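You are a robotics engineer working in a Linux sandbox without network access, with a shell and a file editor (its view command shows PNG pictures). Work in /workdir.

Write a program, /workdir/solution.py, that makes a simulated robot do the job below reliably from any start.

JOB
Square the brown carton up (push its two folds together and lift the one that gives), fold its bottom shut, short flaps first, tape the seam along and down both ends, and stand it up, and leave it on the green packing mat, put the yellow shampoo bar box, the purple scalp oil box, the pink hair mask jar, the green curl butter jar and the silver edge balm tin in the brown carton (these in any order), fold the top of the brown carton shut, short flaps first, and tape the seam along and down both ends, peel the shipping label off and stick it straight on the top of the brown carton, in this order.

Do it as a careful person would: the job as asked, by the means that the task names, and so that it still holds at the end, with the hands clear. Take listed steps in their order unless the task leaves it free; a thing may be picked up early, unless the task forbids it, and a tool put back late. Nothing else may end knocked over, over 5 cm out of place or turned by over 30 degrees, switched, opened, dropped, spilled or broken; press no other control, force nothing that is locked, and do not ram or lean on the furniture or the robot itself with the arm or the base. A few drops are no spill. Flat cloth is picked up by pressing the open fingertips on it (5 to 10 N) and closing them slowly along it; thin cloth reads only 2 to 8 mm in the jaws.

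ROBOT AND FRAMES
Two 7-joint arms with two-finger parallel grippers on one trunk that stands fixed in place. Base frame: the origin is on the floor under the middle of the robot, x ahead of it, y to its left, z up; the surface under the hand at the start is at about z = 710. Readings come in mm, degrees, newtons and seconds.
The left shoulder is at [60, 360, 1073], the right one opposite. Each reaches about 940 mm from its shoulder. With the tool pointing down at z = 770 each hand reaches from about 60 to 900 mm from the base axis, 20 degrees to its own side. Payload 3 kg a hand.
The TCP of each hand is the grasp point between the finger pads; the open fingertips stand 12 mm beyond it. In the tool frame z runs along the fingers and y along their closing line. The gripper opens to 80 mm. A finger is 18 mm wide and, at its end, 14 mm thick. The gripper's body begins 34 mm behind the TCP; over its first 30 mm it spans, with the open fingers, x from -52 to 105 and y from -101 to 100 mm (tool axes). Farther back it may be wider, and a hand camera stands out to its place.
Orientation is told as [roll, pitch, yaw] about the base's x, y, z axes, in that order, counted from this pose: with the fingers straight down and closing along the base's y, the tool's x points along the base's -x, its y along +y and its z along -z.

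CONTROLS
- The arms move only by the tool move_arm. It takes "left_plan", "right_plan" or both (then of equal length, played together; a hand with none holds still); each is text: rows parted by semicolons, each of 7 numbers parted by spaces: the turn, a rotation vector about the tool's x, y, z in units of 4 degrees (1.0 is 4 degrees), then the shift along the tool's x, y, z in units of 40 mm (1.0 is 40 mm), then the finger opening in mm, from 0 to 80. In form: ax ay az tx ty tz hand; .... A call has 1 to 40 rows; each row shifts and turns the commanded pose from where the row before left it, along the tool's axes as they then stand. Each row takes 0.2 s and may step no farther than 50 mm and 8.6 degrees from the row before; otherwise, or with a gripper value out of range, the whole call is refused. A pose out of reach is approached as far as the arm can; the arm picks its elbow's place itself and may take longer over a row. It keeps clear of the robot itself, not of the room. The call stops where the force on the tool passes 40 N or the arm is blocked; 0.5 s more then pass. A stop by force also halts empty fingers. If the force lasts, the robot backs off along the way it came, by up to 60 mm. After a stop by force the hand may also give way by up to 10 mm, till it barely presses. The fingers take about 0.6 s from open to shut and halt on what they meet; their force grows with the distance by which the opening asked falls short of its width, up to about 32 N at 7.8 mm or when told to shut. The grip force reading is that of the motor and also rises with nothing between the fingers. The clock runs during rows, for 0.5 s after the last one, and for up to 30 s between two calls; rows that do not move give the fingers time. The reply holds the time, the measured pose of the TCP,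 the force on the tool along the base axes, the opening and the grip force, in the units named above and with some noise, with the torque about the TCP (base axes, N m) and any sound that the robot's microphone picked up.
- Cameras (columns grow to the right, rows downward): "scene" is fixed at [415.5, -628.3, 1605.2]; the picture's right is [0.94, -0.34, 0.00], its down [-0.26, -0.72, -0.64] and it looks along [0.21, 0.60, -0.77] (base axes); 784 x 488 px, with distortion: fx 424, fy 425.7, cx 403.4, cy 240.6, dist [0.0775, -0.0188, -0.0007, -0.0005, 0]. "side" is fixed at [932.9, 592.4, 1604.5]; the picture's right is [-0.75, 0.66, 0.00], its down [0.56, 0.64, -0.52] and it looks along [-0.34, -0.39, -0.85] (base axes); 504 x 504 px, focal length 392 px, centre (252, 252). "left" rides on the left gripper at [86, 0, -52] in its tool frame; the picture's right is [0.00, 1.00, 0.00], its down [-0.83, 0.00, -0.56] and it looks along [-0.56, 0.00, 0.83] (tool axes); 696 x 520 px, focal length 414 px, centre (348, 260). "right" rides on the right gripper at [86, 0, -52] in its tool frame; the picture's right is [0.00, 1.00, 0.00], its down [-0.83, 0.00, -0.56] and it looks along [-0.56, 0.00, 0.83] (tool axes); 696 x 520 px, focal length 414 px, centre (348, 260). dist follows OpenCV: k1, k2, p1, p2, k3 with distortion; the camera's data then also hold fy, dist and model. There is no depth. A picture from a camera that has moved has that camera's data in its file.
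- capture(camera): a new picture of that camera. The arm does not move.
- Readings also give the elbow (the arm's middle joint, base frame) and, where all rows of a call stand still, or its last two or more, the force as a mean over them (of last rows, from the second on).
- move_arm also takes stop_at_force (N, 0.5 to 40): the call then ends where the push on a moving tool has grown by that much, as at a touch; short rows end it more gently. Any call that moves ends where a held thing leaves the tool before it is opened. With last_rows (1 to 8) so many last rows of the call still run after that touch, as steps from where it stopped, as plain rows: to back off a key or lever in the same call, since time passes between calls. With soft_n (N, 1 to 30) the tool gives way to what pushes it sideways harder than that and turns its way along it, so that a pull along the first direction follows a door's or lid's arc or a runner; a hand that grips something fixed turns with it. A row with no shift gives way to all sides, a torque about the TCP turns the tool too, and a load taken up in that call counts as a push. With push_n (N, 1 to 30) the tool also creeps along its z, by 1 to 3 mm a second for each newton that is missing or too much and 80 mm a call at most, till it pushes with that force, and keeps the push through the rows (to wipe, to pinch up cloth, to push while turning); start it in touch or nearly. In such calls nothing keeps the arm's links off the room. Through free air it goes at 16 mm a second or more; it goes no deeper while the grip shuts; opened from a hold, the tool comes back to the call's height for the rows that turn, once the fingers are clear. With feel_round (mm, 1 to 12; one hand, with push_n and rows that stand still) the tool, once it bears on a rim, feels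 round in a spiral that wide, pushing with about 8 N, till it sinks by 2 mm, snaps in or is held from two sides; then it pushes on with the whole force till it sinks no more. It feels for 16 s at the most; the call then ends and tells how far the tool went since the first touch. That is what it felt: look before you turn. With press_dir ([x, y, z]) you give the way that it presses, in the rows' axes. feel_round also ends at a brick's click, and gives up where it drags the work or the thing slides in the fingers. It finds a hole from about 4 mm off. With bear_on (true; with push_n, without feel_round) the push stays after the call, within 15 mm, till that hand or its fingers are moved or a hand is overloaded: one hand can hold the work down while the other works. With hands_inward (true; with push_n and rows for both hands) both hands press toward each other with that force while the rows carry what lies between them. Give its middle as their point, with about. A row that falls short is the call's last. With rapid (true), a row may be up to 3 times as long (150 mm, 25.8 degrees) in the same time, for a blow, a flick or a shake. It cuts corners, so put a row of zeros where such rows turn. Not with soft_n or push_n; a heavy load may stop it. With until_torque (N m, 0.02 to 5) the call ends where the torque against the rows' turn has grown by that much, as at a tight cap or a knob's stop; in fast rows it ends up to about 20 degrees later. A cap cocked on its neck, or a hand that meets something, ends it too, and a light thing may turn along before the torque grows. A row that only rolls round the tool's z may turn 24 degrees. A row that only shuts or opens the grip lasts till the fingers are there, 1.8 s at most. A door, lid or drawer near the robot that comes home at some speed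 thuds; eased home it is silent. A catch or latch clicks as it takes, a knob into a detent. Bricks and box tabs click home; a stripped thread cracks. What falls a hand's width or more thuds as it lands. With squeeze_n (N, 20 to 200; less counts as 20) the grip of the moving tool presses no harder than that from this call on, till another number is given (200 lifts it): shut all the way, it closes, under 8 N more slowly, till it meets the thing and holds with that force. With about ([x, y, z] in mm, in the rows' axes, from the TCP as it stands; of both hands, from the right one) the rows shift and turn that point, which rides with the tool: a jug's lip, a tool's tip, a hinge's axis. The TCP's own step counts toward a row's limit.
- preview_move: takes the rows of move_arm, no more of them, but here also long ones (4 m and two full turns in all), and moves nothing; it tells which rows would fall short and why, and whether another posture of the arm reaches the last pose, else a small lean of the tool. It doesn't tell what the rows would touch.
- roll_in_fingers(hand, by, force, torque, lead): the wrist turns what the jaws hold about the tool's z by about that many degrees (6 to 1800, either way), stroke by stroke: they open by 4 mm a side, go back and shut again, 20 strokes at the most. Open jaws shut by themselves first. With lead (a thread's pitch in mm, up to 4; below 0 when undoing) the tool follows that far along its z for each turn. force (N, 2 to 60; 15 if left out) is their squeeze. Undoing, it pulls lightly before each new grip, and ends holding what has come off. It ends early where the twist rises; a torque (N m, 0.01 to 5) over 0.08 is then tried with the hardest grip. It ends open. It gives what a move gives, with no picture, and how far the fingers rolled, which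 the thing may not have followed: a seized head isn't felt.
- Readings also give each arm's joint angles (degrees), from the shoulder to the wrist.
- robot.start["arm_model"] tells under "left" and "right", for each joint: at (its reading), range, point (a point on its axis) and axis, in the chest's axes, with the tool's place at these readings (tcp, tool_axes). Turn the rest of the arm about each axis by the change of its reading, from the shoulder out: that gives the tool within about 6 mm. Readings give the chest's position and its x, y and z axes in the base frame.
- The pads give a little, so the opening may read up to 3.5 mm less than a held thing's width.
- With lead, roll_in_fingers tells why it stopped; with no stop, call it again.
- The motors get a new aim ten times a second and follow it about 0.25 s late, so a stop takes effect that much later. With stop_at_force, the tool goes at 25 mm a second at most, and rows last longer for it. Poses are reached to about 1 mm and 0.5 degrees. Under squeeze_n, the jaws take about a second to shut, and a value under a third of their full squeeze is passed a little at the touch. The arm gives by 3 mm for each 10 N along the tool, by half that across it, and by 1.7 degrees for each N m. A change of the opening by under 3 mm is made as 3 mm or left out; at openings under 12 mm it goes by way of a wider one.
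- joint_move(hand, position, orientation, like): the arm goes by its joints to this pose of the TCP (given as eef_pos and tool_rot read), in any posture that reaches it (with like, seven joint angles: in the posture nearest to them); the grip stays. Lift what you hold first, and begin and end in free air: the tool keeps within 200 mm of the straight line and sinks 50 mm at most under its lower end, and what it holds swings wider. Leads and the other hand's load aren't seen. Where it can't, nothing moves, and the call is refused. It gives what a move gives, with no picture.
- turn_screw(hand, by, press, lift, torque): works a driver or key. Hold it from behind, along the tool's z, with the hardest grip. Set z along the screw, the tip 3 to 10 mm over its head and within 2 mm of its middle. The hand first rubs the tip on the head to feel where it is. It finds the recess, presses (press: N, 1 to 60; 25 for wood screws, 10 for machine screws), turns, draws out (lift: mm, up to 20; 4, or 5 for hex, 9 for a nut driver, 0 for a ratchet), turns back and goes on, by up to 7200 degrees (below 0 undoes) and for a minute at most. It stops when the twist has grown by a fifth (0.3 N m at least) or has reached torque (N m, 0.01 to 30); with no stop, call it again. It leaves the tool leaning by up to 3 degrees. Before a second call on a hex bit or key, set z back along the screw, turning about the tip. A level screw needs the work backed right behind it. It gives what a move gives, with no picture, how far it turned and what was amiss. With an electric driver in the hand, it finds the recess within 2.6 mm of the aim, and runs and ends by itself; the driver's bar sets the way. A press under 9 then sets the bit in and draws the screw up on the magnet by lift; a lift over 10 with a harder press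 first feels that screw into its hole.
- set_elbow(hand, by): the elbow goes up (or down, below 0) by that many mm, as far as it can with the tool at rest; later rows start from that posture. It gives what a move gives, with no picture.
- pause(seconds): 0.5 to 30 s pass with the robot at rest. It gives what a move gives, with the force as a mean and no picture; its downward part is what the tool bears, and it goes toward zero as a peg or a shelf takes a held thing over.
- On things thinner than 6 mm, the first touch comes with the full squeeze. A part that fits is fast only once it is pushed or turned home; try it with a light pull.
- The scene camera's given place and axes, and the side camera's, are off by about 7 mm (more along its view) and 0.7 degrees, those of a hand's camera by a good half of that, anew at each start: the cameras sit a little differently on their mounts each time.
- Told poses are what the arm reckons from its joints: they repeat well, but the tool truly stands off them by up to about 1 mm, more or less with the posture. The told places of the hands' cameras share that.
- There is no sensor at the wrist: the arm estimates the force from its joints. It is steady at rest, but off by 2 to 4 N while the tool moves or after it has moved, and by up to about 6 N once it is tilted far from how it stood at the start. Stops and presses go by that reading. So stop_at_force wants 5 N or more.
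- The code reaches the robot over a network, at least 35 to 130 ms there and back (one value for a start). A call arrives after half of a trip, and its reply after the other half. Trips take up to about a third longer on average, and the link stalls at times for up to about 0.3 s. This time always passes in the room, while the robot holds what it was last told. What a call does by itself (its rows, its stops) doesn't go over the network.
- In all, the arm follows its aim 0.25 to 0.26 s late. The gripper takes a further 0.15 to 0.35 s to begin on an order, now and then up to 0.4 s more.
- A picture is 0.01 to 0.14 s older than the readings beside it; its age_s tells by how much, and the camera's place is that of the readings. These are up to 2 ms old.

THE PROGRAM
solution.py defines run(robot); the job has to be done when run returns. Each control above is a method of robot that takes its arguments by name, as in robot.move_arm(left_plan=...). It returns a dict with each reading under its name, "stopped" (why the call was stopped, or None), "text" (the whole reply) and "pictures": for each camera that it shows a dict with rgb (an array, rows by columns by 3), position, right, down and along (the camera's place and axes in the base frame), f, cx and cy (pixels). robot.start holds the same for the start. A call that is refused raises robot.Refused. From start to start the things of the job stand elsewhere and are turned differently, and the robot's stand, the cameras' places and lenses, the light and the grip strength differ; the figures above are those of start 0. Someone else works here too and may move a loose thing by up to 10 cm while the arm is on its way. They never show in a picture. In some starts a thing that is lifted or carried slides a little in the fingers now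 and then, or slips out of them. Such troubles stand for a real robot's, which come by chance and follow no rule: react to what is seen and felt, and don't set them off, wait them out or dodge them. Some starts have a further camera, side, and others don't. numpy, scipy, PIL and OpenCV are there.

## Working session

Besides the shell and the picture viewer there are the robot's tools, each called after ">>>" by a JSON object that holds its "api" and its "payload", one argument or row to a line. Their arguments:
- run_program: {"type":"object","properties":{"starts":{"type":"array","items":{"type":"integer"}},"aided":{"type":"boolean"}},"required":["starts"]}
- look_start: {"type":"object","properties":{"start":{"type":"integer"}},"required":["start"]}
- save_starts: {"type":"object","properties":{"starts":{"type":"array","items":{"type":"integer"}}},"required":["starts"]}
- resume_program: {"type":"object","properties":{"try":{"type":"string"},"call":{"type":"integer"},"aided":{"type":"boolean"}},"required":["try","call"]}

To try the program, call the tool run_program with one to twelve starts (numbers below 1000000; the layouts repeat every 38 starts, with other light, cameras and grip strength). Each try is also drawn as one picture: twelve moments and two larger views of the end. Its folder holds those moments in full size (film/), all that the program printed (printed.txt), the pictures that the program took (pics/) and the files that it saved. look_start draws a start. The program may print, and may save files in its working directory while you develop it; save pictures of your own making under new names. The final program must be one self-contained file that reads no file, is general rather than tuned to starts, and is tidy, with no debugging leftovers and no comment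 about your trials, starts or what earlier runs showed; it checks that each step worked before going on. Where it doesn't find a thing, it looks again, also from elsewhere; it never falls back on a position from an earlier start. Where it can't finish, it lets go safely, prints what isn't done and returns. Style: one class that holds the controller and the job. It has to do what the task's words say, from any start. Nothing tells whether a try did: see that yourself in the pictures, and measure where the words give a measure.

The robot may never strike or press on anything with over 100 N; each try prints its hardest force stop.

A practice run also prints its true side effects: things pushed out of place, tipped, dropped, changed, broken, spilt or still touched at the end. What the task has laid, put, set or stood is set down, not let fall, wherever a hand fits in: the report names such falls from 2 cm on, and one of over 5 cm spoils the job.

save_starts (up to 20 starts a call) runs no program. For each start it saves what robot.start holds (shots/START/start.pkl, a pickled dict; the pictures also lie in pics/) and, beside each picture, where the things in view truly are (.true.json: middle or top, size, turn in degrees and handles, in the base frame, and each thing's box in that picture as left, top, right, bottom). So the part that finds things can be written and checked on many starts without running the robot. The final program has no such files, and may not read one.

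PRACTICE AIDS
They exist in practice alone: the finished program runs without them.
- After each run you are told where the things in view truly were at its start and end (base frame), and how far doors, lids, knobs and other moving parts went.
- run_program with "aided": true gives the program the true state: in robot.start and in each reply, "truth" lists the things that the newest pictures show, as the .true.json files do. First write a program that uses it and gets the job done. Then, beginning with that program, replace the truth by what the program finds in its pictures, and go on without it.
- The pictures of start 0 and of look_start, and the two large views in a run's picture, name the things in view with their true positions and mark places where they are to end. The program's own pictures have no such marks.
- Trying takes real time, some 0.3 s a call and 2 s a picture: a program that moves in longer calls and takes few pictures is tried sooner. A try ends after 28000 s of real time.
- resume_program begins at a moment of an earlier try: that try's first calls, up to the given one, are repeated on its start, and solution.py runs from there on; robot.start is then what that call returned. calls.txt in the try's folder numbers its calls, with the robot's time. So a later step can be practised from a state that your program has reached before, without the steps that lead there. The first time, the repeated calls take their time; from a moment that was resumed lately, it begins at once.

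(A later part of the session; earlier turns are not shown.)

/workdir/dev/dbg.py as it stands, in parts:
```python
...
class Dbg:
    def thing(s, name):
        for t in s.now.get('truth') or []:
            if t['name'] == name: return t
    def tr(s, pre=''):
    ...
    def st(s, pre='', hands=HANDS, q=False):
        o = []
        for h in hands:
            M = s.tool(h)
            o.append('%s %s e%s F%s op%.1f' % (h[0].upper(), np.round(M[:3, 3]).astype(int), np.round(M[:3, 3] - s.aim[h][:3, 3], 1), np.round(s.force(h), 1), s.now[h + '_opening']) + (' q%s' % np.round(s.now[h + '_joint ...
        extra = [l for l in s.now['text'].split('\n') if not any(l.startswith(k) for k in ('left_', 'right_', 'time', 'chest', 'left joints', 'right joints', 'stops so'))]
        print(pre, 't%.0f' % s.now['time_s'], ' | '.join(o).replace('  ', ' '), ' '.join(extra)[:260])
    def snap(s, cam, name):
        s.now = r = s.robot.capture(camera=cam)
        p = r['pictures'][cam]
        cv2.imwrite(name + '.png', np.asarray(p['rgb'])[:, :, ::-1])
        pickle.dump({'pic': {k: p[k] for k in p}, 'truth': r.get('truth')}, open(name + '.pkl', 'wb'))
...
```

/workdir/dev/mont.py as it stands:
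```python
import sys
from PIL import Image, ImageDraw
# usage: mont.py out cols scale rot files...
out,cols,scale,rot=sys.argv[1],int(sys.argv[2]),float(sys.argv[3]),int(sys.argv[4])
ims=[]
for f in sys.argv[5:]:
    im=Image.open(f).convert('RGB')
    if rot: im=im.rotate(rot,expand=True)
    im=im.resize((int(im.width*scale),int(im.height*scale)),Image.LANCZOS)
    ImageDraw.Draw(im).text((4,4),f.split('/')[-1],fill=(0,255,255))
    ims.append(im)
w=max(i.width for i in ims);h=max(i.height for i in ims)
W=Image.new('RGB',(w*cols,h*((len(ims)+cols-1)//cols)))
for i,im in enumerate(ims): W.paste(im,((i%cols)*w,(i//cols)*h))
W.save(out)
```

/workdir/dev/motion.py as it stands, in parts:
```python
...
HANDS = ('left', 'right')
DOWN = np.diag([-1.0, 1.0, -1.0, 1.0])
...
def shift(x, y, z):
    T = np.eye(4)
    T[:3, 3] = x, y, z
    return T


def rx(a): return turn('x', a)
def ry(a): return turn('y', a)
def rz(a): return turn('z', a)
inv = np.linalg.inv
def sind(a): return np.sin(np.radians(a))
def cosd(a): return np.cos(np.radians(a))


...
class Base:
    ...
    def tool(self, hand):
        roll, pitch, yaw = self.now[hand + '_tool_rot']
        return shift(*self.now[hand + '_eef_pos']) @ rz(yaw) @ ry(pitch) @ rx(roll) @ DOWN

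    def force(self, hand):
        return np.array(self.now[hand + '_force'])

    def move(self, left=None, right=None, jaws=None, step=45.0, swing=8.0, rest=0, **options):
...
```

```bash
cd /workdir; cut -c1-170 runs/018_start0/printed.txt | head -12
```

```text
gap t60 L [657 230 816] e[0.7 3.7 0.7] F[-0.8 8.7 0.4] op50.1 | R [679 -16 814] e[ 1.9 -4.1 -1.6] F[-2.3 -7.9 -0.6] op50.1 
   T  C[674.0, 111.0, 714.0] y-83.0 t0 bbf=0.0 btf=0.0 bw=92.2 fbf=0.0 lbf=0.0 ltf=0.0 lw=87.8 rbf=-0.0 rtf=-0.0 rw=87.8
a0 t61 L [657 230 827] e[1.3 3.4 0.1] F[-1.  6.5 0.3] op50.1 | R [678 -16 826] e[ 1.2 -4. -1.5] F[ 0. -7.3 -0.7] op50.1 
   T  C[673.0, 111.0, 714.0] y-83.0 t0 bbf=0.0 btf=0.0 bw=92.1 fbf=0.0 lbf=0.0 ltf=0.0 lw=87.9 rbf=-0.0 rtf=-0.0 rw=87.9
a15 t63 L [661 221 864] e[ 0.9 3. -0.2] F[-0.2 7. -0.5] op50.1 | R [679 -24 863] e[ 1.4 -3.7 -0.9] F[-0.9 -5.4 -1.2] op50.1 
   T  C[672.0, 111.0, 718.0] y-84.0 t2 bbf=0.0 btf=0.0 bw=97.1 ftf=0.0 lbf=0.0 ltf=0.0 lw=82.9 rbf=-0.0 rtf=-0.0 rw=82.9
a30 t64 L [665 211 889] e[ 0.7 1. -0.1] F[ 0.5 5.7 -1. ] op50.1 | R [679 -31 887] e[ 1.1 -2.6 -1.5] F[ 0.1 -4.5 -0.9] op50.1 
   T  C[649.0, 117.0, 740.0] y-84.0 t10 bbf=0.0 btf=0.0 bw=105.2 ftf=0.1 lbf=0.0 ltf=0.0 lw=74.8 rbf=-0.0 rtf=-0.0 rw=74.8
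a45 t66 L [670 203 895] e[1. 1.3 0.4] F[ 1.5 7.2 -0.1] op50.1 | R [681 -40 893] e[ 1.6 -2.8 -1.4] F[ 0.1 -5.9 -2.6] op50.1 
   T  C[632.0, 117.0, 754.0] y-84.0 t17 bbf=0.0 btf=0.0 bw=107.7 lbf=0.0 ltf=0.0 lw=72.3 rbf=-0.0 rtf=-0.0 rw=72.3
a60 t68 L [673 192 893] e[ 0.7 -0.5 -0.3] F[1.2 1.5 0.3] op50.1 | R [679 -46 894] e[ 0.2 -0.1 0.3] F[-1.9 0.8 -1.1] op50.1 
   T  C[671.0, 109.0, 714.0] y-74.0 t0 bbf=0.1 btf=0.1 bw=106.6 ftf=0.7 lbf=0.0 ltf=0.0 lw=73.4 rbf=-0.0 rtf=-0.0 rw=73.4
```

```bash
cd /workdir; cat > dev/e16.py <<'EOF'
class X(Base, Dbg): pass
def run(robot):
    b = X(robot)
    top = 719.5
    def L(x, y, gap, tilt=0, lean=0):
        return shift(x, y, top + gap + 12 * cosd(tilt) + 9 * sind(abs(tilt))) @ rx(-tilt) @ rz(-90) @ DOWN
    b.move(L(675, 130, 100), shift(675, -40, 850) @ rz(90) @ DOWN, jaws={'left': 60, 'right': 60})
    b.move(L(675, 130, 5)); b.move(L(675, 130, -3), step=4, rest=3); b.st('press', ['left']); b.tr()
    b.move(L(655, 130, -3), step=5); b.st('drag free', ['left']); b.tr()
    b.move(right=shift(660, -40, top + 17) @ rz(90) @ DOWN); b.move(right=shift(660, -40, top + 5) @ rz(90) @ DOWN, step=4); b.st('hold')
    for tilt in (0, 25, 50):
        b.move(L(655, 130, 15, tilt)); b.move(L(655, 130, -4, tilt), step=5, rest=3); b.st('press %d' % tilt)
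        b.move(L(675, 130, -4, tilt), step=5); b.st('drag x'); b.tr()
        b.move(L(675, 150, -4, tilt), step=5); b.st('drag y'); b.tr()
        b.move(L(675, 150, 15, tilt))
EOF
cat dev/motion.py dev/dbg.py dev/e16.py > solution.py
```

```text
(no output)
```

>>> {"api": "run_program", "payload": {
  "starts": [0],
  "aided": true
}}

```text
start 0: the program ran to its end; ended at 32 s after 21 calls; force stops 3, the hardest at 45 N; side effects: pk carton back is still touched; pk carton back bottom is still touched; picture: runs/019_start0/film.png
truly, at the start (base frame, mm): brown carton middle [675.0, 123.0, 714.0], turned -85.0 degrees; green packing mat top [660.0, 55.0, 712.0], turned -90.0 degrees; yellow shampoo bar box middle [687.0, 489.0, 725.0], turned -23.0 degrees; brown carton inside top [631.0, 119.0, 790.0], turned -85.0 degrees; purple scalp oil box middle [729.0, 384.0, 727.0], turned -65.0 degrees; pink hair mask jar middle [592.0, 341.0, 731.0], turned 34.0 degrees; green curl butter jar middle [403.0, 332.0, 731.0], turned 111.0 degrees; silver edge balm tin middle [920.0, 211.0, 724.0], turned 70.0 degrees; shipping label middle [706.0, -417.0, 785.0], turned -95.0 degrees; brown carton back bottom flap middle [600.0, -34.0, 723.0], turned to 0.0 degrees (shut 90.0, open 0.0); brown carton right bottom flap middle [607.0, -64.0, 716.0], turned to -0.0 degrees (shut 90.0, open 0.0); brown carton back wall middle [689.0, -26.0, 723.0], turned to 178.0 degrees (shut 90.0, open 0.0); brown carton front bottom flap middle [586.0, 115.0, 714.0], turned to 0.0 degrees (shut 90.0, open 0.0); brown carton right wall middle [692.0, -56.0, 716.0], turned to 2.0 degrees (shut 90.0, open 0.0); brown carton left bottom flap middle [588.0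, 146.0, 720.0], turned to 0.0 degrees (shut 90.0, open 0.0); red tape gun middle [620.0, -250.0, 739.0], turned 0.0 degrees
truly, at the end (base frame, mm): brown carton middle [689.0, 124.0, 715.0], turned -92.0 degrees; green packing mat top [660.0, 55.0, 712.0], turned -90.0 degrees; yellow shampoo bar box middle [687.0, 489.0, 725.0], turned -23.0 degrees; brown carton inside top [644.0, 125.0, 792.0], turned -92.0 degrees; purple scalp oil box middle [729.0, 384.0, 727.0], turned -65.0 degrees; pink hair mask jar middle [592.0, 341.0, 731.0], turned 34.0 degrees; green curl butter jar middle [403.0, 332.0, 731.0], turned 111.0 degrees; silver edge balm tin middle [920.0, 211.0, 724.0], turned 70.0 degrees; shipping label middle [706.0, -417.0, 785.0], turned -95.0 degrees; brown carton back wall middle [682.0, -26.0, 722.0], turned to 178.0 degrees (shut 90.0, open 0.0); brown carton right wall middle [681.0, -56.0, 715.0], turned to 2.0 degrees (shut 90.0, open 0.0); brown carton left wall middle [690.0, 154.0, 722.0], turned to 2.0 degrees (shut 90.0, open 0.0); brown carton right bottom flap middle [596.0, -53.0, 715.0], turned to 0.1 degrees (shut 90.0, open 0.0); brown carton back bottom flap middle [593.0, -22.0, 722.0], turned to 0.3 degrees (shut 90.0, open 0.0); brown carton left bottom flap middle [605.0, 157.0, 722.0], turned to 0.1 degrees (shut 90.0, open 0.0); brown carton front bottom flap middle [600.0, 127.0, 715.0], turned to 0.1 degrees (shut 90.0, open 0.0)
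truly, parts that move: brown carton back bottom flap turns from 90 (shut) to 0 (open) degrees: 0 at the start, 0 to 0.3 on the way, 0.3 at the end; brown carton right bottom flap turns from 90 (shut) to 0 (open) degrees: -0 at the start, -0 to 0.1 on the way, 0.1 at the end; brown carton back wall turns from 90 (shut) to 0 (open) degrees: 178 at the start, 178 to 178 on the way, 178 at the end; brown carton front bottom flap turns from 90 (shut) to 0 (open) degrees: 0 at the start, 0 to 0.2 on the way, 0.1 at the end; brown carton right wall turns from 90 (shut) to 0 (open) degrees: 2 at the start, 2 to 2 on the way, 2 at the end; brown carton left bottom flap turns from 90 (shut) to 0 (open) degrees: 0 at the start, 0 to 0.1 on the way, 0.1 at the end; brown carton left wall turns from 90 (shut) to 0 (open) degrees: 2 at the start, 2 to 2 on the way, 2 at the end; brown carton left top flap turns from 90 (shut) to 0 (open) degrees: 0 at the start, 0 to 0 on the way, 0 at the end
press t6 L [676 130 735] e[ 0.8 -0.3 6.4] F[-3.9 2.4 11.3] op59.6 
   T  C[676.0, 123.0, 714.0] y-85.0 t0 bw=178.0 fbf=0.0 ftf=0.0 lbf=0.0 ltf=0.0 lw=2.0 rw=2.0
drag free t7 L [659 129 735] e[ 4. -0.6 6.7] F[ 4.3 2.1 10.8] op59.6 
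   T  C[662.0, 123.0, 714.0] y-84.0 t0 bw=178.0 fbf=0.1 ftf=0.0 lbf=0.0 ltf=0.0 lw=2.0 rw=2.0
hold t10 L [658 130 735] e[ 2.8 -0.4 6.5] F[ 1.8 3. 11.4] op59.6 | R [661 -40 736] e[ 0.8 -0.1 11.8] F[-6. -6.5 18.9] op60.5 
press 0 t13 L [656 130 735] e[0.5 0.1 7.4] F[-5.  4.8 15.7] op59.9 | R [661 -40 736] e[ 1.4 0.3 11.7] F[-3.3 -5.4 19.6] op60.5 
drag x t14 L [673 128 735] e[-2.3 -2.2 7.3] F[-12.3  1.6 16.8] op59.6 | R [662 -38 736] e[ 2.5 1.9 12. ] F[ 0.9 -0.7 16.9] op60.2 
   T  C[674.0, 123.0, 714.0] y-88.0 t0 bbf=0.2 bw=178.0 fbf=0.1 lbf=0.0 lw=2.0 rbf=0.1 rw=2.0
drag y t16 L [676 145 734] e[ 1.2 -5.4 6.8] F[-1.4 -7.9 9.6] op59.9 | R [663 -38 736] e[ 3.  2.5 11.8] F[ 1.  0.6 17.5] op59.9 
   T  C[674.0, 123.0, 714.0] y-87.0 t0 bbf=0.3 bw=178.0 lbf=0.0 ltf=0.0 lw=2.0 rbf=0.1 rw=2.0
press 25 t20 L [655 129 737] e[-0.1 -1.  6.9] F[-3.5 3.9 15.3] op59.9 | R [663 -38 736] e[ 2.6 2.5 11.8] F[ 0.1 0.2 17.6] op59.9 
drag x t22 L [673 127 737] e[-2.4 -3.1 7.1] F[-9.8 1.2 15.4] op60.2 | R [662 -37 736] e[ 1.8 2.6 11.9] F[-1.7 0.4 18.3] op60.2 
   T  C[686.0, 120.0, 714.0] y-92.0 t0 bbf=0.3 bw=178.0 fbf=0.1 lbf=0.1 lw=2.0 rbf=0.1 rw=2.0
drag y t23 L [674 143 737] e[-0.8 -7.4 6.5] F[ -1.8 -10.2 13. ] op60.2 | R [662 -36 736] e[ 1.9 3.7 11.5] F[-0.1 2.9 17.2] op59.9 
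   T  C[686.0, 121.0, 714.0] y-92.0 t0 bbf=0.3 bw=178.0 fbf=0.1 lbf=0.1 lw=2.0 rbf=0.1 rw=2.0
press 50 t29 L [658 129 745] e[ 3.3 -1.2 14.9] F[-1.6 -3.6 34.6] op59.9 | R [662 -37 735] e[ 1.6 3.2 10.8] F[ 0.1 -1.1 0. ] op59.9 
drag x t30 L [661 129 744] e[0. 0. 0.] F[ 0.7 -0.6 0.4] op59.9 | R [663 -38 735] e[ 2.6 2.5 10.9] F[ 0.3 -1.3 0.2] op59.9 stopped in row 3 (left hand): the force on the tool passed its limit at 43 N (the readings are from after the stop); the commanded pose is now the measured one
   T  C[686.0, 122.0, 717.0] y-92.0 t2 bbf=0.3 bw=178.0 fbf=0.1 lbf=0.1 lw=2.0 rbf=0.1 rw=2.0
drag y t32 L [671 136 748] e[0. 0. 0.] F[ 1.8 -2.5 3.1] op59.9 | R [662 -37 735] e[ 2.4 3. 10.7] F[ 0.1 1.6 -0.5] op59.9 stopped in row 6 (left hand): the force on the tool passed its limit at 45 N (the readings are from after the stop); the commanded pose is now the measured one
   T  C[687.0, 123.0, 717.0] y-92.0 t2 bbf=0.3 bw=178.0 fbf=0.1 lbf=0.1 lw=2.0 rbf=0.1 rw=2.0
```

```bash
cd /workdir; sed -n 38,44p runs/018_start0/calls.txt; cat > dev/e17.py <<'EOF'
class X(Base, Dbg): pass
def run(robot):
    b = X(robot); b.jaws = {'left': 50, 'right': 50}
    K = shift(676, 112, 712 + 78.5) @ rz(5) @ shift(0, -4, 0)
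    def hand(side, gap, a):
        return ry(a - 40) @ shift(0, side * (108.5 + 15 + gap), 0) @ rx(-side * 55) @ rz(-90 * side) @ DOWN
    def both(P, gap, a): return [P @ hand(s, gap, a) for s in (1, -1)]
    P = K @ shift(-10, 0, 25)
    b.aim = dict(zip(HANDS, both(P, -4, 0)))
    b.snap('left', 'l0'); b.snap('right', 'r0'); b.snap('side', 's0')
    for z, g in ((0, -4), (2, -4), (5, -4), (5, -8), (10, -8), (20, -8)):
        b.move(*both(shift(0, 0, z) @ P, g, 0), rest=4); b.st('z%d' % z); print(b.now['left_moment'], b.now['right_moment']); b.tr()
EOF
cat dev/motion.py dev/dbg.py dev/e17.py > solution.py
```

```text
38 53.1 s capture
39 54.4 s move_arm
40 56.7 s move_arm
41 58.1 s move_arm
42 59.7 s move_arm
43 60.8 s move_arm
44 62.7 s move_arm
```

>>> {"api": "resume_program", "payload": {
  "try": "018_start0",
  "call": 42,
  "aided": true
}}

```text
start 0: the program ran to its end; ended at 70 s after 9 calls; force stops 0; side effects: pk carton right is still touched; pk carton left is still touched; picture: runs/020_start0/film.png
truly, at the start (base frame, mm): brown carton middle [675.0, 123.0, 714.0], turned -85.0 degrees; green packing mat top [660.0, 55.0, 712.0], turned -90.0 degrees; yellow shampoo bar box middle [687.0, 489.0, 725.0], turned -23.0 degrees; brown carton inside top [631.0, 119.0, 790.0], turned -85.0 degrees; purple scalp oil box middle [729.0, 384.0, 727.0], turned -65.0 degrees; pink hair mask jar middle [592.0, 341.0, 731.0], turned 34.0 degrees; green curl butter jar middle [403.0, 332.0, 731.0], turned 111.0 degrees; silver edge balm tin middle [920.0, 211.0, 724.0], turned 70.0 degrees; shipping label middle [706.0, -417.0, 785.0], turned -95.0 degrees; brown carton back bottom flap middle [600.0, -34.0, 723.0],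 turned to 0.0 degrees (shut 90.0, open 0.0); brown carton right bottom flap middle [607.0, -64.0, 716.0], turned to -0.0 degrees (shut 90.0, open 0.0); brown carton back wall middle [689.0, -26.0, 723.0], turned to 178.0 degrees (shut 90.0, open 0.0); brown carton front bottom flap middle [586.0, 115.0, 714.0], turned to 0.0 degrees (shut 90.0, open 0.0); brown carton right wall middle [692.0, -56.0, 716.0], turned to 2.0 degrees (shut 90.0, open 0.0); brown carton left bottom flap middle [588.0, 146.0, 720.0], turned to 0.0 degrees (shut 90.0, open 0.0); red tape gun middle [620.0, -250.0, 739.0], turned 0.0 degrees
truly, at the end (base frame, mm): brown carton middle [681.0, 123.0, 743.0], turned -78.0 degrees; green packing mat top [660.0, 55.0, 712.0], turned -90.0 degrees; yellow shampoo bar box middle [687.0, 489.0, 725.0], turned -23.0 degrees; purple scalp oil box middle [729.0, 384.0, 727.0], turned -65.0 degrees; pink hair mask jar middle [592.0, 341.0, 731.0], turned 34.0 degrees; green curl butter jar middle [403.0, 332.0, 731.0], turned 111.0 degrees; silver edge balm tin middle [920.0, 211.0, 724.0], turned 70.0 degrees; shipping label middle [706.0, -417.0, 785.0], turned -95.0 degrees; brown carton right wall middle [705.0, 12.0, 847.0], turned to 65.5 degrees (shut 90.0, open 0.0); brown carton left wall middle [662.0, 213.0, 790.0], turned to 65.5 degrees (shut 90.0, open 0.0); brown carton right bottom flap middle [622.0, -6.0, 847.0], turned to -0.0 degrees (shut 90.0, open 0.0); brown carton left bottom flap middle [579.0, 195.0, 790.0], turned to 0.0 degrees (shut 90.0, open 0.0); brown carton left top flap middle [745.0, 231.0, 790.0], turned to 0.0 degrees (shut 90.0, open 0.0); brown carton right top flap middle [788.0, 30.0, 847.0], turned to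 -0.0 degrees (shut 90.0, open 0.0); brown carton back wall middle [686.0, 102.0, 894.0], turned to 114.5 degrees (shut 90.0, open 0.0); brown carton back bottom flap middle [599.0, 84.0, 894.0], turned to 0.0 degrees (shut 90.0, open 0.0)
truly, parts that move: brown carton back bottom flap turns from 90 (shut) to 0 (open) degrees: 0 at the start, 0 to 0 on the way, 0 at the end; brown carton right bottom flap turns from 90 (shut) to 0 (open) degrees: -0 at the start, -0 to -0 on the way, -0 at the end; brown carton back wall turns from 90 (shut) to 0 (open) degrees: 178 at the start, 92.2 to 178 on the way, 114.5 at the end; brown carton front bottom flap turns from 90 (shut) to 0 (open) degrees: 0 at the start, 0 to 0 on the way, 0 at the end; brown carton right wall turns from 90 (shut) to 0 (open) degrees: 2 at the start, 2 to 87.8 on the way, 65.5 at the end; brown carton left bottom flap turns from 90 (shut) to 0 (open) degrees: 0 at the start, 0 to 0 on the way, 0 at the end; brown carton left wall turns from 90 (shut) to 0 (open) degrees: 87 at the start, 65.5 to 87.8 on the way, 65.5 at the end; brown carton left top flap turns from 90 (shut) to 0 (open) degrees: 0 at the start, 0 to 0 on the way, 0 at the end
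z0 t62 L [657 229 816] e[0.6 3.1 0.7] F[-0.9 8.8 0.5] op50.1 | R [678 -16 814] e[ 1.7 -4.2 -1.6] F[-2.3 -7.9 -0.5] op50.1 
[-0.27, -0.32, 0.14] [0.13, -0.12, -0.22]
   T  C[674.0, 111.0, 714.0] y-83.0 t0 bbf=0.0 btf=0.0 bw=92.3 fbf=0.0 lbf=0.0 ltf=0.0 lw=87.7 rbf=-0.0 rtf=-0.0 rw=87.7
z2 t64 L [657 230 818] e[1.1 3.3 0.4] F[-1.2 8.6 0.5] op50.1 | R [679 -16 816] e[ 2.1 -4. -1.1] F[-1.7 -7.1 -0.6] op50.1 
[-0.25, -0.33, 0.22] [0.08, -0.1, -0.26]
   T  C[673.0, 111.0, 714.0] y-83.0 t0 bbf=0.0 btf=0.0 bw=92.2 fbf=0.0 lbf=0.0 ltf=0.0 lw=87.8 rbf=-0.0 rtf=-0.0 rw=87.8
z5 t65 L [657 230 821] e[1. 3.3 0.6] F[-0.9 8.6 0. ] op50.1 | R [679 -16 820] e[ 2.4 -4.3 -1. ] F[-1.7 -6.3 0.1] op50.1 
[-0.1, -0.32, 0.07] [-0.06, 0.01, -0.31]
   T  C[674.0, 111.0, 714.0] y-83.0 t0 bbf=0.0 btf=0.0 bw=92.2 fbf=0.0 lbf=0.0 ltf=0.0 lw=87.8 rbf=-0.0 rtf=-0.0 rw=87.8
z5 t67 L [656 223 821] e[0.2 0.4 0.8] F[1. 4.1 0.3] op50.1 | R [677 -8 820] e[ 0.3 -0.6 -0.8] F[-0.8 -2.2 -0.1] op50.1 
[-0.1, -0.09, 0.05] [0.04, -0.01, -0.14]
   T  C[681.0, 119.0, 743.0] y-79.0 t16 bbf=0.0 bw=113.7 fbf=0.0 ftf=0.0 lbf=0.0 ltf=0.0 lw=66.3 rbf=-0.0 rtf=-0.0 rw=66.3
z10 t68 L [656 222 826] e[ 0.2 -0.2 0.6] F[-0.2 3.3 0.3] op50.1 | R [677 -8 825] e[ 0.5 -0.3 -0.2] F[ 0.4 -1.6 -2.6] op50.1 
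[-0.1, -0.32, 0.01] [0.25, 0.0, -0.1]
   T  C[681.0, 120.0, 743.0] y-79.0 t16 bbf=0.0 bw=114.3 fbf=0.0 ftf=0.0 lbf=0.0 ltf=0.0 lw=65.7 rbf=-0.0 rtf=-0.0 rw=65.7
z20 t70 L [656 222 836] e[-0.1 -0.5 0. ] F[ 0.8 2.9 -0.2] op50.1 | R [677 -8 835] e[ 0.3 -0.6 -0.5] F[-1.8 -0.6 -0.9] op50.1 
[0.0, -0.3, 0.08] [0.05, -0.03, -0.35]
   T  C[681.0, 123.0, 743.0] y-78.0 t16 bbf=0.0 btf=0.0 bw=114.5 fbf=0.0 lbf=0.0 ltf=0.0 lw=65.5 rbf=-0.0 rtf=-0.0 rw=65.5
```

```bash
cd /workdir; cd runs/020_start0; python3 ../../dev/mont.py ../../v/a.png 3 0.75 0 l0.png r0.png s0.png
```

```text
(no output)
```

View /workdir/v/a.png

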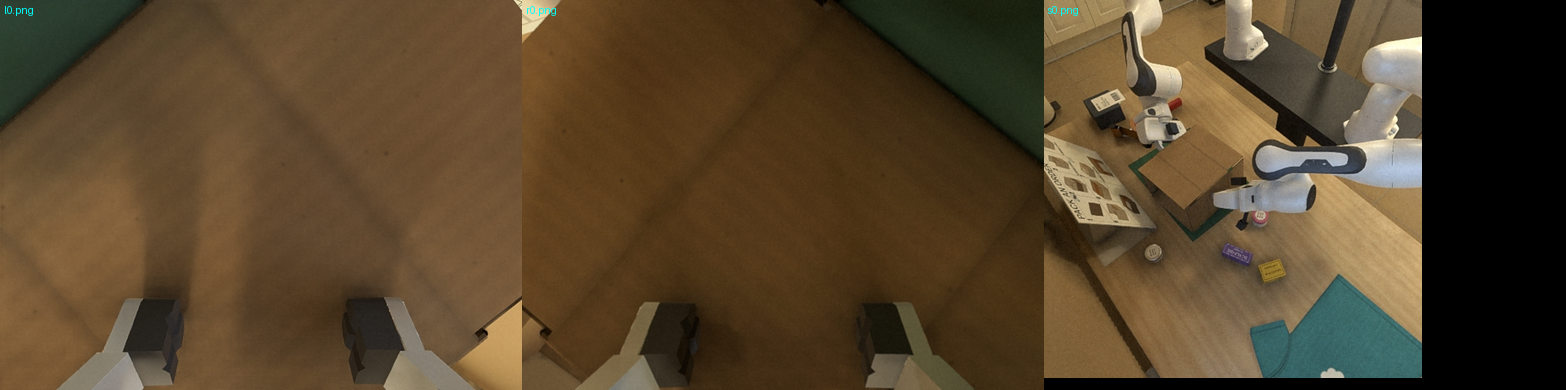

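```bash
cd /workdir; cat > dev/e16.py <<'EOF'
class X(Base, Dbg): pass
def run(robot):
    b = X(robot)
    top = 721.5
    def L(x, y, gap, tilt=0, roll=0, op=60):
        return shift(x, y, top + gap + 12 * cosd(tilt) * cosd(roll) + 9 * sind(abs(tilt)) + (op / 2 + 12) * sind(abs(roll))) @ rx(tilt) @ rz(-90) @ rx(roll) @ DOWN
    b.move(L(675, 130, 100), shift(675, -100, 850) @ rx(20) @ rz(90) @ DOWN, jaws={'left': 60, 'right': 80})
    b.move(right=shift(680, -100, top + 17) @ rx(20) @ rz(90) @ DOWN); b.move(right=shift(680, -100, top + 4) @ rx(20) @ rz(90) @ DOWN, step=4); b.st('hold', ['right'])
    for tilt, roll, op in ((0, 0, 60), (15, 0, 60), (25, 0, 60), (35, 0, 60), (0, 15, 60), (0, 25, 60)):
        f = lambda y, g: L(675, y, g, tilt, roll, op) if not tilt else L(675, y, g, tilt, roll, op)
        b.move(f(190, 15)); b.move(f(190, -3), step=5, rest=3); a = b.force('left')
        b.move(f(200, -3), step=4); c = b.force('left')
        b.move(f(180, -3), step=4); d = b.force('left')
        print(tilt, roll, a, c, d, 'mu %.2f' % ((d[1] - c[1]) / (c[2] + d[2])), b.thing('brown carton')['centre'], b.now['stopped'])
        b.move(f(180, 15))
EOF
sed -i 's/@ rx(tilt) @ rz(-90) @ rx(roll)/@ rx(-tilt) @ rz(90) @ rx(roll)/' dev/e16.py
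cat dev/motion.py dev/dbg.py dev/e16.py > solution.py
```

```text
(no output)
```

>>> {"api": "run_program", "payload": {
  "starts": [0],
  "aided": true
}}

```text
start 0: the program ran to its end; ended at 51 s after 33 calls; force stops 1, the hardest at 40 N; side effects: pk carton back is still touched; pk carton back bottom is still touched; pk gun is still touched; picture: runs/021_start0/film.png
truly, at the start (base frame, mm): brown carton middle [675.0, 123.0, 714.0], turned -85.0 degrees; green packing mat top [660.0, 55.0, 712.0], turned -90.0 degrees; yellow shampoo bar box middle [687.0, 489.0, 725.0], turned -23.0 degrees; brown carton inside top [631.0, 119.0, 790.0], turned -85.0 degrees; purple scalp oil box middle [729.0, 384.0, 727.0], turned -65.0 degrees; pink hair mask jar middle [592.0, 341.0, 731.0], turned 34.0 degrees; green curl butter jar middle [403.0, 332.0, 731.0], turned 111.0 degrees; silver edge balm tin middle [920.0, 211.0, 724.0], turned 70.0 degrees; shipping label middle [706.0, -417.0, 785.0], turned -95.0 degrees; brown carton back bottom flap middle [600.0, -34.0, 723.0], turned to 0.0 degrees (shut 90.0, open 0.0); brown carton right bottom flap middle [607.0, -64.0, 716.0], turned to -0.0 degrees (shut 90.0, open 0.0); brown carton back wall middle [689.0, -26.0, 723.0], turned to 178.0 degrees (shut 90.0, open 0.0); brown carton front bottom flap middle [586.0, 115.0, 714.0], turned to 0.0 degrees (shut 90.0, open 0.0); brown carton right wall middle [692.0, -56.0, 716.0], turned to 2.0 degrees (shut 90.0, open 0.0); brown carton left bottom flap middle [588.0, 146.0, 720.0], turned to 0.0 degrees (shut 90.0, open 0.0); red tape gun middle [620.0, -250.0, 739.0], turned 0.0 degrees
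truly, at the end (base frame, mm): brown carton middle [679.0, 121.0, 717.0], turned -85.0 degrees; green packing mat top [660.0, 55.0, 712.0], turned -90.0 degrees; yellow shampoo bar box middle [687.0, 489.0, 725.0], turned -23.0 degrees; brown carton inside top [635.0, 115.0, 794.0], turned -85.0 degrees; purple scalp oil box middle [729.0, 384.0, 727.0], turned -65.0 degrees; pink hair mask jar middle [592.0, 341.0, 731.0], turned 34.0 degrees; green curl butter jar middle [403.0, 332.0, 731.0], turned 111.0 degrees; silver edge balm tin middle [920.0, 211.0, 724.0], turned 70.0 degrees; shipping label middle [706.0, -417.0, 785.0], turned -95.0 degrees; brown carton left wall middle [676.0, 151.0, 725.0], turned to 2.0 degrees (shut 90.0, open 0.0); brown carton right wall middle [694.0, -58.0, 714.0], turned to 2.0 degrees (shut 90.0, open 0.0); brown carton back wall middle [691.0, -28.0, 721.0], turned to 178.0 degrees (shut 90.0, open 0.0); brown carton right bottom flap middle [609.0, -65.0, 714.0], turned to 0.0 degrees (shut 90.0, open 0.0); brown carton left top flap middle [761.0, 158.0, 725.0], turned to 0.0 degrees (shut 90.0, open 0.0); brown carton left bottom flap middle [592.0, 144.0, 725.0], turned to 0.0 degrees (shut 90.0, open 0.0); brown carton back bottom flap middle [603.0, -35.0, 721.0], turned to 0.4 degrees (shut 90.0, open 0.0)
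truly, parts that move: brown carton back bottom flap turns from 90 (shut) to 0 (open) degrees: 0 at the start, 0 to 0.4 on the way, 0.4 at the end; brown carton right bottom flap turns from 90 (shut) to 0 (open) degrees: -0 at the start, -0 to 0.1 on the way, 0 at the end; brown carton back wall turns from 90 (shut) to 0 (open) degrees: 178 at the start, 178 to 178 on the way, 178 at the end; brown carton front bottom flap turns from 90 (shut) to 0 (open) degrees: 0 at the start, 0 to 0 on the way, 0 at the end; brown carton right wall turns from 90 (shut) to 0 (open) degrees: 2 at the start, 2 to 2 on the way, 2 at the end; brown carton left bottom flap turns from 90 (shut) to 0 (open) degrees: 0 at the start, 0 to 0 on the way, 0 at the end; brown carton left wall turns from 90 (shut) to 0 (open) degrees: 2 at the start, 2 to 2 on the way, 2 at the end; brown carton left top flap turns from 90 (shut) to 0 (open) degrees: 0 at the start, 0 to 0 on the way, 0 at the end
hold t7 R [ 682 -100 734] e[1.6 0.1 8.9] F[-6.1 0.4 19.4] op80.1 
0 0 [-4.3  2.5 11.3] [-2.1 -7.1 10. ] [-0.5 10.6 10.9] mu 0.85 [675.0, 122.0, 716.0] None
15 0 [-4.5  3.2 11.8] [-0.2 -6.6  8.5] [-0.7  9.9 11.1] mu 0.84 [676.0, 122.0, 716.0] None
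25 0 [-3.   1.  11.6] [ 0.9 -7.2  9.3] [-0.4  9.7 10.8] mu 0.84 [676.0, 122.0, 717.0] None
35 0 [-1.5  1.  10.8] [ 0.1 -7.8  9.8] [-0.2 11.5 12.2] mu 0.88 [677.0, 122.0, 716.0] None
0 15 [-5.3  2.8 10.6] [-1.5 -8.3  8.6] [-4.5  9.1 16.1] mu 0.70 [677.0, 122.0, 715.0] None
0 25 [-4.7  0.9 12.7] [ -2.4 -11.7  12. ] [-2.  14.3 12.8] mu 1.05 [679.0, 121.0, 717.0] None
```

```bash
cd /workdir; cat > dev/e17.py <<'EOF'
class X(Base, Dbg): pass
def run(robot):
    b = X(robot); b.jaws = {'left': 50, 'right': 50}
    K = shift(676, 112, 712 + 78.5) @ rz(5) @ shift(0, -4, 0)
    def hand(side, gap, a):
        return ry(a - 40) @ shift(0, side * (108.5 + 15 + gap), 0) @ rx(-side * 55) @ rz(-90 * side) @ DOWN
    def both(P, gap, a): return [P @ hand(s, gap, a) for s in (1, -1)]
    P = K @ shift(-10, 0, 25)
    b.aim = dict(zip(HANDS, both(P, -4, 0)))
    for x, z, g in ((0, -8, -4), (12, -8, -4), (0, 0, -4), (0, 10, -4)):
        b.move(*both(shift(x, 0, z) @ P, g, 0), step=5); b.st('x%d z%d' % (x, z)); b.tr()
    b.move(*both(P, 20, 0)); b.st('off'); b.tr()
    def hand(side, gap, a):
        return shift(0, side * (108.5 + 14 + gap), 0) @ rx(-side * 20) @ rz(-90 * side) @ DOWN
    P = K @ shift(0, 0, 55)
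    b.move(*both(P, 20, 0)); b.st('off'); b.tr()
    for x, z, g in ((0, 0, 0), (0, 0, -4), (0, 0, -7), (0, 10, -7), (0, 20, -7)):
        b.move(*both(shift(x, 0, z) @ P, g, 0), step=5); b.st('x%d z%d' % (x, z)); b.tr()
EOF
cat dev/motion.py dev/dbg.py dev/e17.py > solution.py
```

```text
(no output)
```

>>> {"api": "resume_program", "payload": {
  "try": "018_start0",
  "call": 42,
  "aided": true
}}

```text
start 0: the program ran to its end; ended at 72 s after 11 calls; force stops 0; side effects: pk carton right is still touched; pk carton left is still touched; picture: runs/022_start0/film.png
truly, at the start (base frame, mm): brown carton middle [675.0, 123.0, 714.0], turned -85.0 degrees; green packing mat top [660.0, 55.0, 712.0], turned -90.0 degrees; yellow shampoo bar box middle [687.0, 489.0, 725.0], turned -23.0 degrees; brown carton inside top [631.0, 119.0, 790.0], turned -85.0 degrees; purple scalp oil box middle [729.0, 384.0, 727.0], turned -65.0 degrees; pink hair mask jar middle [592.0, 341.0, 731.0], turned 34.0 degrees; green curl butter jar middle [403.0, 332.0, 731.0], turned 111.0 degrees; silver edge balm tin middle [920.0, 211.0, 724.0], turned 70.0 degrees; shipping label middle [706.0, -417.0, 785.0], turned -95.0 degrees; brown carton back bottom flap middle [600.0, -34.0, 723.0], turned to 0.0 degrees (shut 90.0, open 0.0); brown carton right bottom flap middle [607.0, -64.0, 716.0], turned to -0.0 degrees (shut 90.0, open 0.0); brown carton back wall middle [689.0, -26.0, 723.0], turned to 178.0 degrees (shut 90.0, open 0.0); brown carton front bottom flap middle [586.0, 115.0, 714.0], turned to 0.0 degrees (shut 90.0, open 0.0); brown carton right wall middle [692.0, -56.0, 716.0], turned to 2.0 degrees (shut 90.0, open 0.0);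 brown carton left bottom flap middle [588.0, 146.0, 720.0], turned to 0.0 degrees (shut 90.0, open 0.0); red tape gun middle [620.0, -250.0, 739.0], turned 0.0 degrees
truly, at the end (base frame, mm): brown carton middle [671.0, 133.0, 730.0], turned -85.0 degrees; green packing mat top [660.0, 55.0, 712.0], turned -90.0 degrees; yellow shampoo bar box middle [687.0, 489.0, 725.0], turned -23.0 degrees; purple scalp oil box middle [729.0, 384.0, 727.0], turned -65.0 degrees; green curl butter jar middle [403.0, 332.0, 731.0], turned 111.0 degrees; silver edge balm tin middle [920.0, 211.0, 724.0], turned 70.0 degrees; shipping label middle [706.0, -417.0, 785.0], turned -95.0 degrees; brown carton right wall middle [682.0, 13.0, 821.0], turned to 69.0 degrees (shut 90.0, open 0.0); brown carton left wall middle [663.0, 223.0, 789.0], turned to 69.0 degrees (shut 90.0, open 0.0); brown carton right top flap middle [767.0, 21.0, 821.0], turned to 0.2 degrees (shut 90.0, open 0.0); brown carton right bottom flap middle [598.0, 5.0, 821.0], turned to -0.0 degrees (shut 90.0, open 0.0); brown carton left top flap middle [747.0, 231.0, 789.0], turned to 0.0 degrees (shut 90.0, open 0.0); brown carton back wall middle [674.0, 103.0, 880.0], turned to 111.0 degrees (shut 90.0, open 0.0); brown carton left bottom flap middle [578.0, 215.0, 789.0], turned to 0.0 degrees (shut 90.0, open 0.0); brown carton back top flap middle [762.0, 111.0, 880.0], turned to 0.0 degrees (shut 90.0, open 0.0); brown carton back bottom flap middle [585.0, 95.0, 880.0], turned to 0.0 degrees (shut 90.0, open 0.0)
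truly, parts that move: brown carton back bottom flap turns from 90 (shut) to 0 (open) degrees: 0 at the start, 0 to 0 on the way, 0 at the end; brown carton right bottom flap turns from 90 (shut) to 0 (open) degrees: -0 at the start, -0 to -0 on the way, -0 at the end; brown carton back wall turns from 90 (shut) to 0 (open) degrees: 178 at the start, 92.2 to 178 on the way, 111 at the end; brown carton front bottom flap turns from 90 (shut) to 0 (open) degrees: 0 at the start, 0 to 0 on the way, 0 at the end; brown carton right wall turns from 90 (shut) to 0 (open) degrees: 2 at the start, 2 to 87.8 on the way, 69 at the end; brown carton left bottom flap turns from 90 (shut) to 0 (open) degrees: 0 at the start, 0 to 0 on the way, 0 at the end; brown carton left wall turns from 90 (shut) to 0 (open) degrees: 87 at the start, 69 to 87.8 on the way, 69 at the end; brown carton left top flap turns from 90 (shut) to 0 (open) degrees: 0 at the start, 0 to 0 on the way, 0 at the end
7.7 rbf=-0.0 rtf=-0.0 rw=87.6
x12 z-8 t62 L [670 230 808] e[1.5 4.1 0.4] F[-1.4 8.9 1.1] op50.1 | R [691 -15 806] e[ 1.9 -3.5 -1.2] F[-0.1 -7. -1.5] op50.1 
   T  C[674.0, 110.0, 714.0] y-83.0 t0 bbf=0.0 btf=0.0 bw=92.5 ftf=0.0 lbf=0.0 ltf=0.0 lw=87.5 rbf=-0.0 rtf=-0.0 rw=87.5
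x0 z0 t63 L [657 229 816] e[0.9 3.2 0.9] F[-1.4 8.  0.5] op50.1 | R [679 -16 815] e[ 2.3 -4.2 -0.8] F[-1.2 -8.5 -1.2] op50.1 
   T  C[674.0, 111.0, 714.0] y-83.0 t0 bbf=0.0 btf=0.0 bw=92.5 fbf=0.0 lbf=0.0 ltf=0.0 lw=87.6 rbf=-0.0 rtf=-0.0 rw=87.5
x0 z10 t64 L [657 230 825] e[ 1.2 3.3 -0.1] F[-1.  8.4 0.1] op50.1 | R [679 -16 824] e[ 2. -4. -1.9] F[-1.7 -6.8 -1.3] op50.1 
   T  C[673.0, 111.0, 715.0] y-83.0 t0 bbf=0.0 btf=0.0 bw=92.4 fbf=0.0 lbf=0.0 ltf=0.0 lw=87.6 rbf=-0.0 rtf=-0.0 rw=87.6
off t65 L [654 249 816] e[ 0.3 -0.7 0.6] F[0.2 1.4 0.8] op50.1 | R [680 -35 815] e[ 0.7 0.8 -0.3] F[-1.3 -1.5 0.2] op50.1 
   T  C[674.0, 111.0, 714.0] y-83.0 t0 bbf=0.0 btf=0.0 bw=92.9 fbf=0.0 lbf=0.0 ltf=0.0 lw=87.1 rbf=-0.0 rtf=-0.0 rw=87.1
off t67 L [665 249 846] e[ 1.3 -0.6 0.7] F[ 1.9 2.3 -1.5] op50.1 | R [689 -34 846] e[-0.2 -0.4 0.1] F[ 0.1 -0.6 -2.3] op50.1 
   T  C[674.0, 111.0, 714.0] y-83.0 t0 bbf=0.0 btf=0.0 bw=93.0 ftf=0.0 lbf=0.0 ltf=0.0 lw=87.0 rbf=-0.0 rtf=-0.0 rw=87.0
x0 z0 t69 L [666 229 846] e[ 0.8 -1.2 0.2] F[ 0.8 1.7 -0.1] op50.1 | R [687 -14 845] e[ 0.4 -0.4 -0.6] F[ 0.2 -0.7 -0.6] op50.1 
   T  C[673.0, 112.0, 714.0] y-83.0 t0 bbf=0.0 btf=0.0 bw=92.6 ftf=0.0 lbf=0.0 ltf=0.0 lw=87.4 rbf=-0.0 rtf=-0.0 rw=87.4
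x0 z0 t69 L [667 228 846] e[1.4 1.6 0.7] F[0. 5.5 0.7] op50.1 | R [687 -13 844] e[ 0.6 -2.6 -1.1] F[ 0.5 -4.2 -0.3] op50.1 
   T  C[672.0, 113.0, 714.0] y-85.0 t0 bbf=0.0 btf=0.0 bw=92.8 ftf=0.0 lbf=0.0 ltf=0.0 lw=87.2 rbf=-0.0 rtf=-0.0 rw=87.2
x0 z0 t70 L [667 228 846] e[1. 4.8 1. ] F[-0.2 9.9 0.5] op50.1 | R [688 -12 844] e[ 2. -5. -1.3] F[ 1.6 -9.4 -0.1] op50.1 
   T  C[673.0, 113.0, 716.0] y-85.0 t1 bbf=0.0 btf=0.0 bw=94.0 ftf=0.0 lbf=0.0 ltf=0.0 lw=86.0 rbf=-0.0 rtf=-0.0 rw=86.0
x0 z10 t71 L [667 223 856] e[ 0.3 -0.4 0.4] F[ 0.8 2. -0.5] op50.1 | R [687 -7 855] e[ 0.7 0.2 -0.2] F[-0.7 -0.7 -0.9] op50.1 
   T  C[672.0, 126.0, 734.0] y-85.0 t11 bbf=0.0 btf=0.0 bw=111.0 ftf=0.0 lbf=0.0 ltf=0.0 lw=69.0 rbf=-0.0 rtf=0.1 rw=69.0
x0 z20 t72 L [667 223 866] e[0.3 0.3 0.6] F[ 0.9 2.8 -0.1] op50.1 | R [687 -8 865] e[ 0.6 -0.8 -0.7] F[ 0.3 -1.7 -2.1] op50.1 
   T  C[671.0, 133.0, 730.0] y-85.0 t9 bbf=0.0 btf=0.0 bw=111.0 ftf=0.0 lbf=0.0 ltf=0.0 lw=69.0 rbf=-0.0 rtf=0.2 rw=69.0
```

```bash
cd /workdir; cat > dev/e17.py <<'EOF'
class X(Base, Dbg): pass
def run(robot):
    b = X(robot); b.jaws = {'left': 50, 'right': 50}
    K = shift(676, 112, 712 + 78.5) @ rz(5) @ shift(0, -4, 0)
    def hand(side, gap, a):
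        return ry(a - 40) @ shift(0, side * (108.5 + 15 + gap), 0) @ rx(-side * 55) @ rz(-90 * side) @ DOWN
    def both(P, gap, a): return [P @ hand(s, gap, a) for s in (1, -1)]
    P = K @ shift(-10, 0, 25)
    b.aim = dict(zip(HANDS, both(P, -4, 0)))
    b.move(*both(P, 0, 0)); b.st('touch'); b.tr()
    for d in ((0, 0, 0), (0, 0, 2), (0, 0, 3), (3, 0, 0)):
        plans = {}
        for h in HANDS:
            v = b.tool(h)[:3, :3].T @ d / 40
            plans[h + '_plan'] = '; '.join(['0 0 0 %.4f %.4f %.4f 50' % tuple(v)] * 5)
        mid = (b.tool('left')[:3, 3] + b.tool('right')[:3, 3]) / 2
        about = (inv(b.tool('right')) @ np.r_[mid, 1])[:3]
        b.now = robot.move_arm(**plans, hands_inward=True, push_n=6, about=[float(v) for v in about]); b.st(str(d)); b.tr()
    print(b.now['text'])
EOF
cat dev/motion.py dev/dbg.py dev/e17.py > solution.py
```

```text
(no output)
```

>>> {"api": "resume_program", "payload": {
  "try": "018_start0",
  "call": 42,
  "aided": true
}}

```text
start 0: the program ran to its end; ended at 67 s after 5 calls; force stops 0; side effects: pk carton right is still touched; pk carton left is still touched; picture: runs/023_start0/film.png
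truly, at the start (base frame, mm): brown carton middle [675.0, 123.0, 714.0], turned -85.0 degrees; green packing mat top [660.0, 55.0, 712.0], turned -90.0 degrees; yellow shampoo bar box middle [687.0, 489.0, 725.0], turned -23.0 degrees; brown carton inside top [631.0, 119.0, 790.0], turned -85.0 degrees; purple scalp oil box middle [729.0, 384.0, 727.0], turned -65.0 degrees; pink hair mask jar middle [592.0, 341.0, 731.0], turned 34.0 degrees; green curl butter jar middle [403.0, 332.0, 731.0], turned 111.0 degrees; silver edge balm tin middle [920.0, 211.0, 724.0], turned 70.0 degrees; shipping label middle [706.0, -417.0, 785.0], turned -95.0 degrees; brown carton back bottom flap middle [600.0, -34.0, 723.0], turned to 0.0 degrees (shut 90.0, open 0.0); brown carton right bottom flap middle [607.0, -64.0, 716.0], turned to -0.0 degrees (shut 90.0, open 0.0); brown carton back wall middle [689.0, -26.0, 723.0], turned to 178.0 degrees (shut 90.0, open 0.0); brown carton front bottom flap middle [586.0, 115.0, 714.0], turned to 0.0 degrees (shut 90.0, open 0.0); brown carton right wall middle [692.0, -56.0, 716.0], turned to 2.0 degrees (shut 90.0, open 0.0); brown carton left bottom flap middle [588.0, 146.0, 720.0], turned to 0.0 degrees (shut 90.0, open 0.0); red tape gun middle [620.0, -250.0, 739.0], turned 0.0 degrees
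truly, at the end (base frame, mm): brown carton middle [673.0, 111.0, 714.0], turned -83.0 degrees; yellow shampoo bar box middle [687.0, 489.0, 725.0], turned -23.0 degrees; purple scalp oil box middle [729.0, 384.0, 727.0], turned -65.0 degrees; green curl butter jar middle [403.0, 332.0, 731.0], turned 111.0 degrees; silver edge balm tin middle [920.0, 211.0, 724.0], turned 70.0 degrees; shipping label middle [706.0, -417.0, 785.0], turned -95.0 degrees; brown carton right wall middle [686.0, 2.0, 791.0], turned to 87.7 degrees (shut 90.0, open 0.0); brown carton left wall middle [661.0, 214.0, 791.0], turned to 87.7 degrees (shut 90.0, open 0.0); brown carton left top flap middle [745.0, 224.0, 791.0], turned to 0.0 degrees (shut 90.0, open 0.0); brown carton right top flap middle [771.0, 12.0, 790.0], turned to -0.0 degrees (shut 90.0, open 0.0); brown carton right bottom flap middle [602.0, -8.0, 790.0], turned to -0.0 degrees (shut 90.0, open 0.0); brown carton left bottom flap middle [576.0, 204.0, 791.0], turned to 0.0 degrees (shut 90.0, open 0.0); brown carton back wall middle [674.0, 105.0, 867.0], turned to 92.3 degrees (shut 90.0, open 0.0); brown carton back top flap middle [762.0, 116.0, 867.0], turned to 0.0 degrees (shut 90.0, open 0.0); brown carton back bottom flap middle [586.0, 94.0, 867.0], turned to 0.0 degrees (shut 90.0, open 0.0); brown carton front top flap middle [761.0, 121.0, 714.0], turned to 0.0 degrees (shut 90.0, open 0.0)
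truly, parts that move: brown carton back bottom flap turns from 90 (shut) to 0 (open) degrees: 0 at the start, 0 to 0 on the way, 0 at the end; brown carton right bottom flap turns from 90 (shut) to 0 (open) degrees: -0 at the start, -0 to -0 on the way, -0 at the end; brown carton back wall turns from 90 (shut) to 0 (open) degrees: 178 at the start, 91.9 to 178 on the way, 92.3 at the end; brown carton front bottom flap turns from 90 (shut) to 0 (open) degrees: 0 at the start, 0 to 0 on the way, 0 at the end; brown carton right wall turns from 90 (shut) to 0 (open) degrees: 2 at the start, 2 to 88.1 on the way, 87.7 at the end; brown carton left bottom flap turns from 90 (shut) to 0 (open) degrees: 0 at the start, 0 to 0 on the way, 0 at the end; brown carton left wall turns from 90 (shut) to 0 (open) degrees: 87 at the start, 87 to 88.1 on the way, 87.7 at the end; brown carton left top flap turns from 90 (shut) to 0 (open) degrees: 0 at the start, 0 to 0 on the way, 0 at the end
touch t61 L [656 230 816] e[ 0.1 -0.4 0.3] F[-0.2 1.7 0.9] op50.1 | R [677 -16 815] e[ 0.2 0.1 -0.4] F[-1.8 -1.8 0. ] op50.1 
   T  C[674.0, 111.0, 714.0] y-83.0 t0 bbf=0.0 btf=0.0 bw=92.2 fbf=0.0 lbf=0.0 ltf=0.0 lw=87.8 rbf=-0.0 rtf=-0.0 rw=87.8
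(0, 0, 0) t62 L [656 229 816] e[ 0.9 -0.9 0.7] F[-1.  6.2 0.5] op50.1 | R [678 -16 815] e[ 0.9 -0.3 -0.8] F[-0.5 -6.4 -0.3] op50.1 
   T  C[674.0, 111.0, 714.0] y-83.0 t0 bbf=0.0 btf=0.0 bw=92.4 fbf=0.0 lbf=0.0 ltf=0.0 lw=87.6 rbf=-0.0 rtf=-0.0 rw=87.6
(0, 0, 2) t64 L [657 230 826] e[ 1.  0. 10.8] F[-1.6 5.6 0. ] op50.1 | R [677 -16 824] e[0. 0.3 8.7] F[-0.7 -5.4 -0.2] op50.1 
   T  C[673.0, 111.0, 714.0] y-83.0 t0 bbf=0.0 btf=0.0 bw=92.0 fbf=0.0 lbf=0.0 ltf=0.0 lw=88.0 rbf=-0.0 rtf=-0.0 rw=88.0
(0, 0, 3) t66 L [656 230 841] e[ 0.7 -0.4 25.4] F[-0.6 8.1 -1.1] op50.1 | R [678 -16 840] e[ 0.8 -0. 24.3] F[ 0.5 -6.5 -0.5] op50.1 
   T  C[673.0, 111.0, 714.0] y-83.0 t0 bbf=0.0 btf=0.0 bw=91.9 fbf=0.0 lbf=0.0 ltf=0.0 lw=88.1 rbf=-0.0 rtf=-0.0 rw=88.1
(3, 0, 0) t67 L [671 230 841] e[15.2 -0.4 25.7] F[ 0.9 6.4 -1. ] op50.1 | R [692 -16 840] e[15.3 -0.1 24.3] F[-0.5 -5.9 -0.9] op50.1 
   T  C[673.0, 111.0, 714.0] y-83.0 t0 bbf=0.0 btf=0.0 bw=92.3 ftf=0.0 lbf=0.0 ltf=0.0 lw=87.7 rbf=-0.0 rtf=-0.0 rw=87.7
time_s: 67.2
left_eef_pos: [670.8, 229.8, 841.2]
left_tool_rot: [55.3, -38.8, -127.2]
left_force: [0.9, 6.4, -1.0]
left_moment: [-0.24, -0.36, 0.19]
left_opening: 50.1
left_grasp_force: 0.1
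left_joint angles: [-60.9, 72.1, 69.2, 124.7, 33.9, 1.1, -166.1]
left_elbow: [277.8, 593.0, 1142.1]
right_eef_pos: [692.5, -16.0, 839.8]
right_tool_rot: [-55.4, -38.9, 137.3]
right_force: [-0.5, -5.9, -0.9]
right_moment: [0.17, 0.01, -0.06]
right_opening: 50.1
right_grasp_force: 0.1
right_joint angles: [-25.4, 67.2, 61.6, 102.1, 62.2, 6.4, -180.8]
right_elbow: [367.6, -426.0, 1158.8]
left joints allow a turn about the tool's z of: [120.0, -310.0]
right joints allow a turn about the tool's z of: [300.0, -130.0]
chest position: [0.0, 0.0, 1073.2]
chest axes: [[1.0, 0.0, 0.0], [0.0, 1.0, 0.0], [0.0, 0.0, 1.0]]
```

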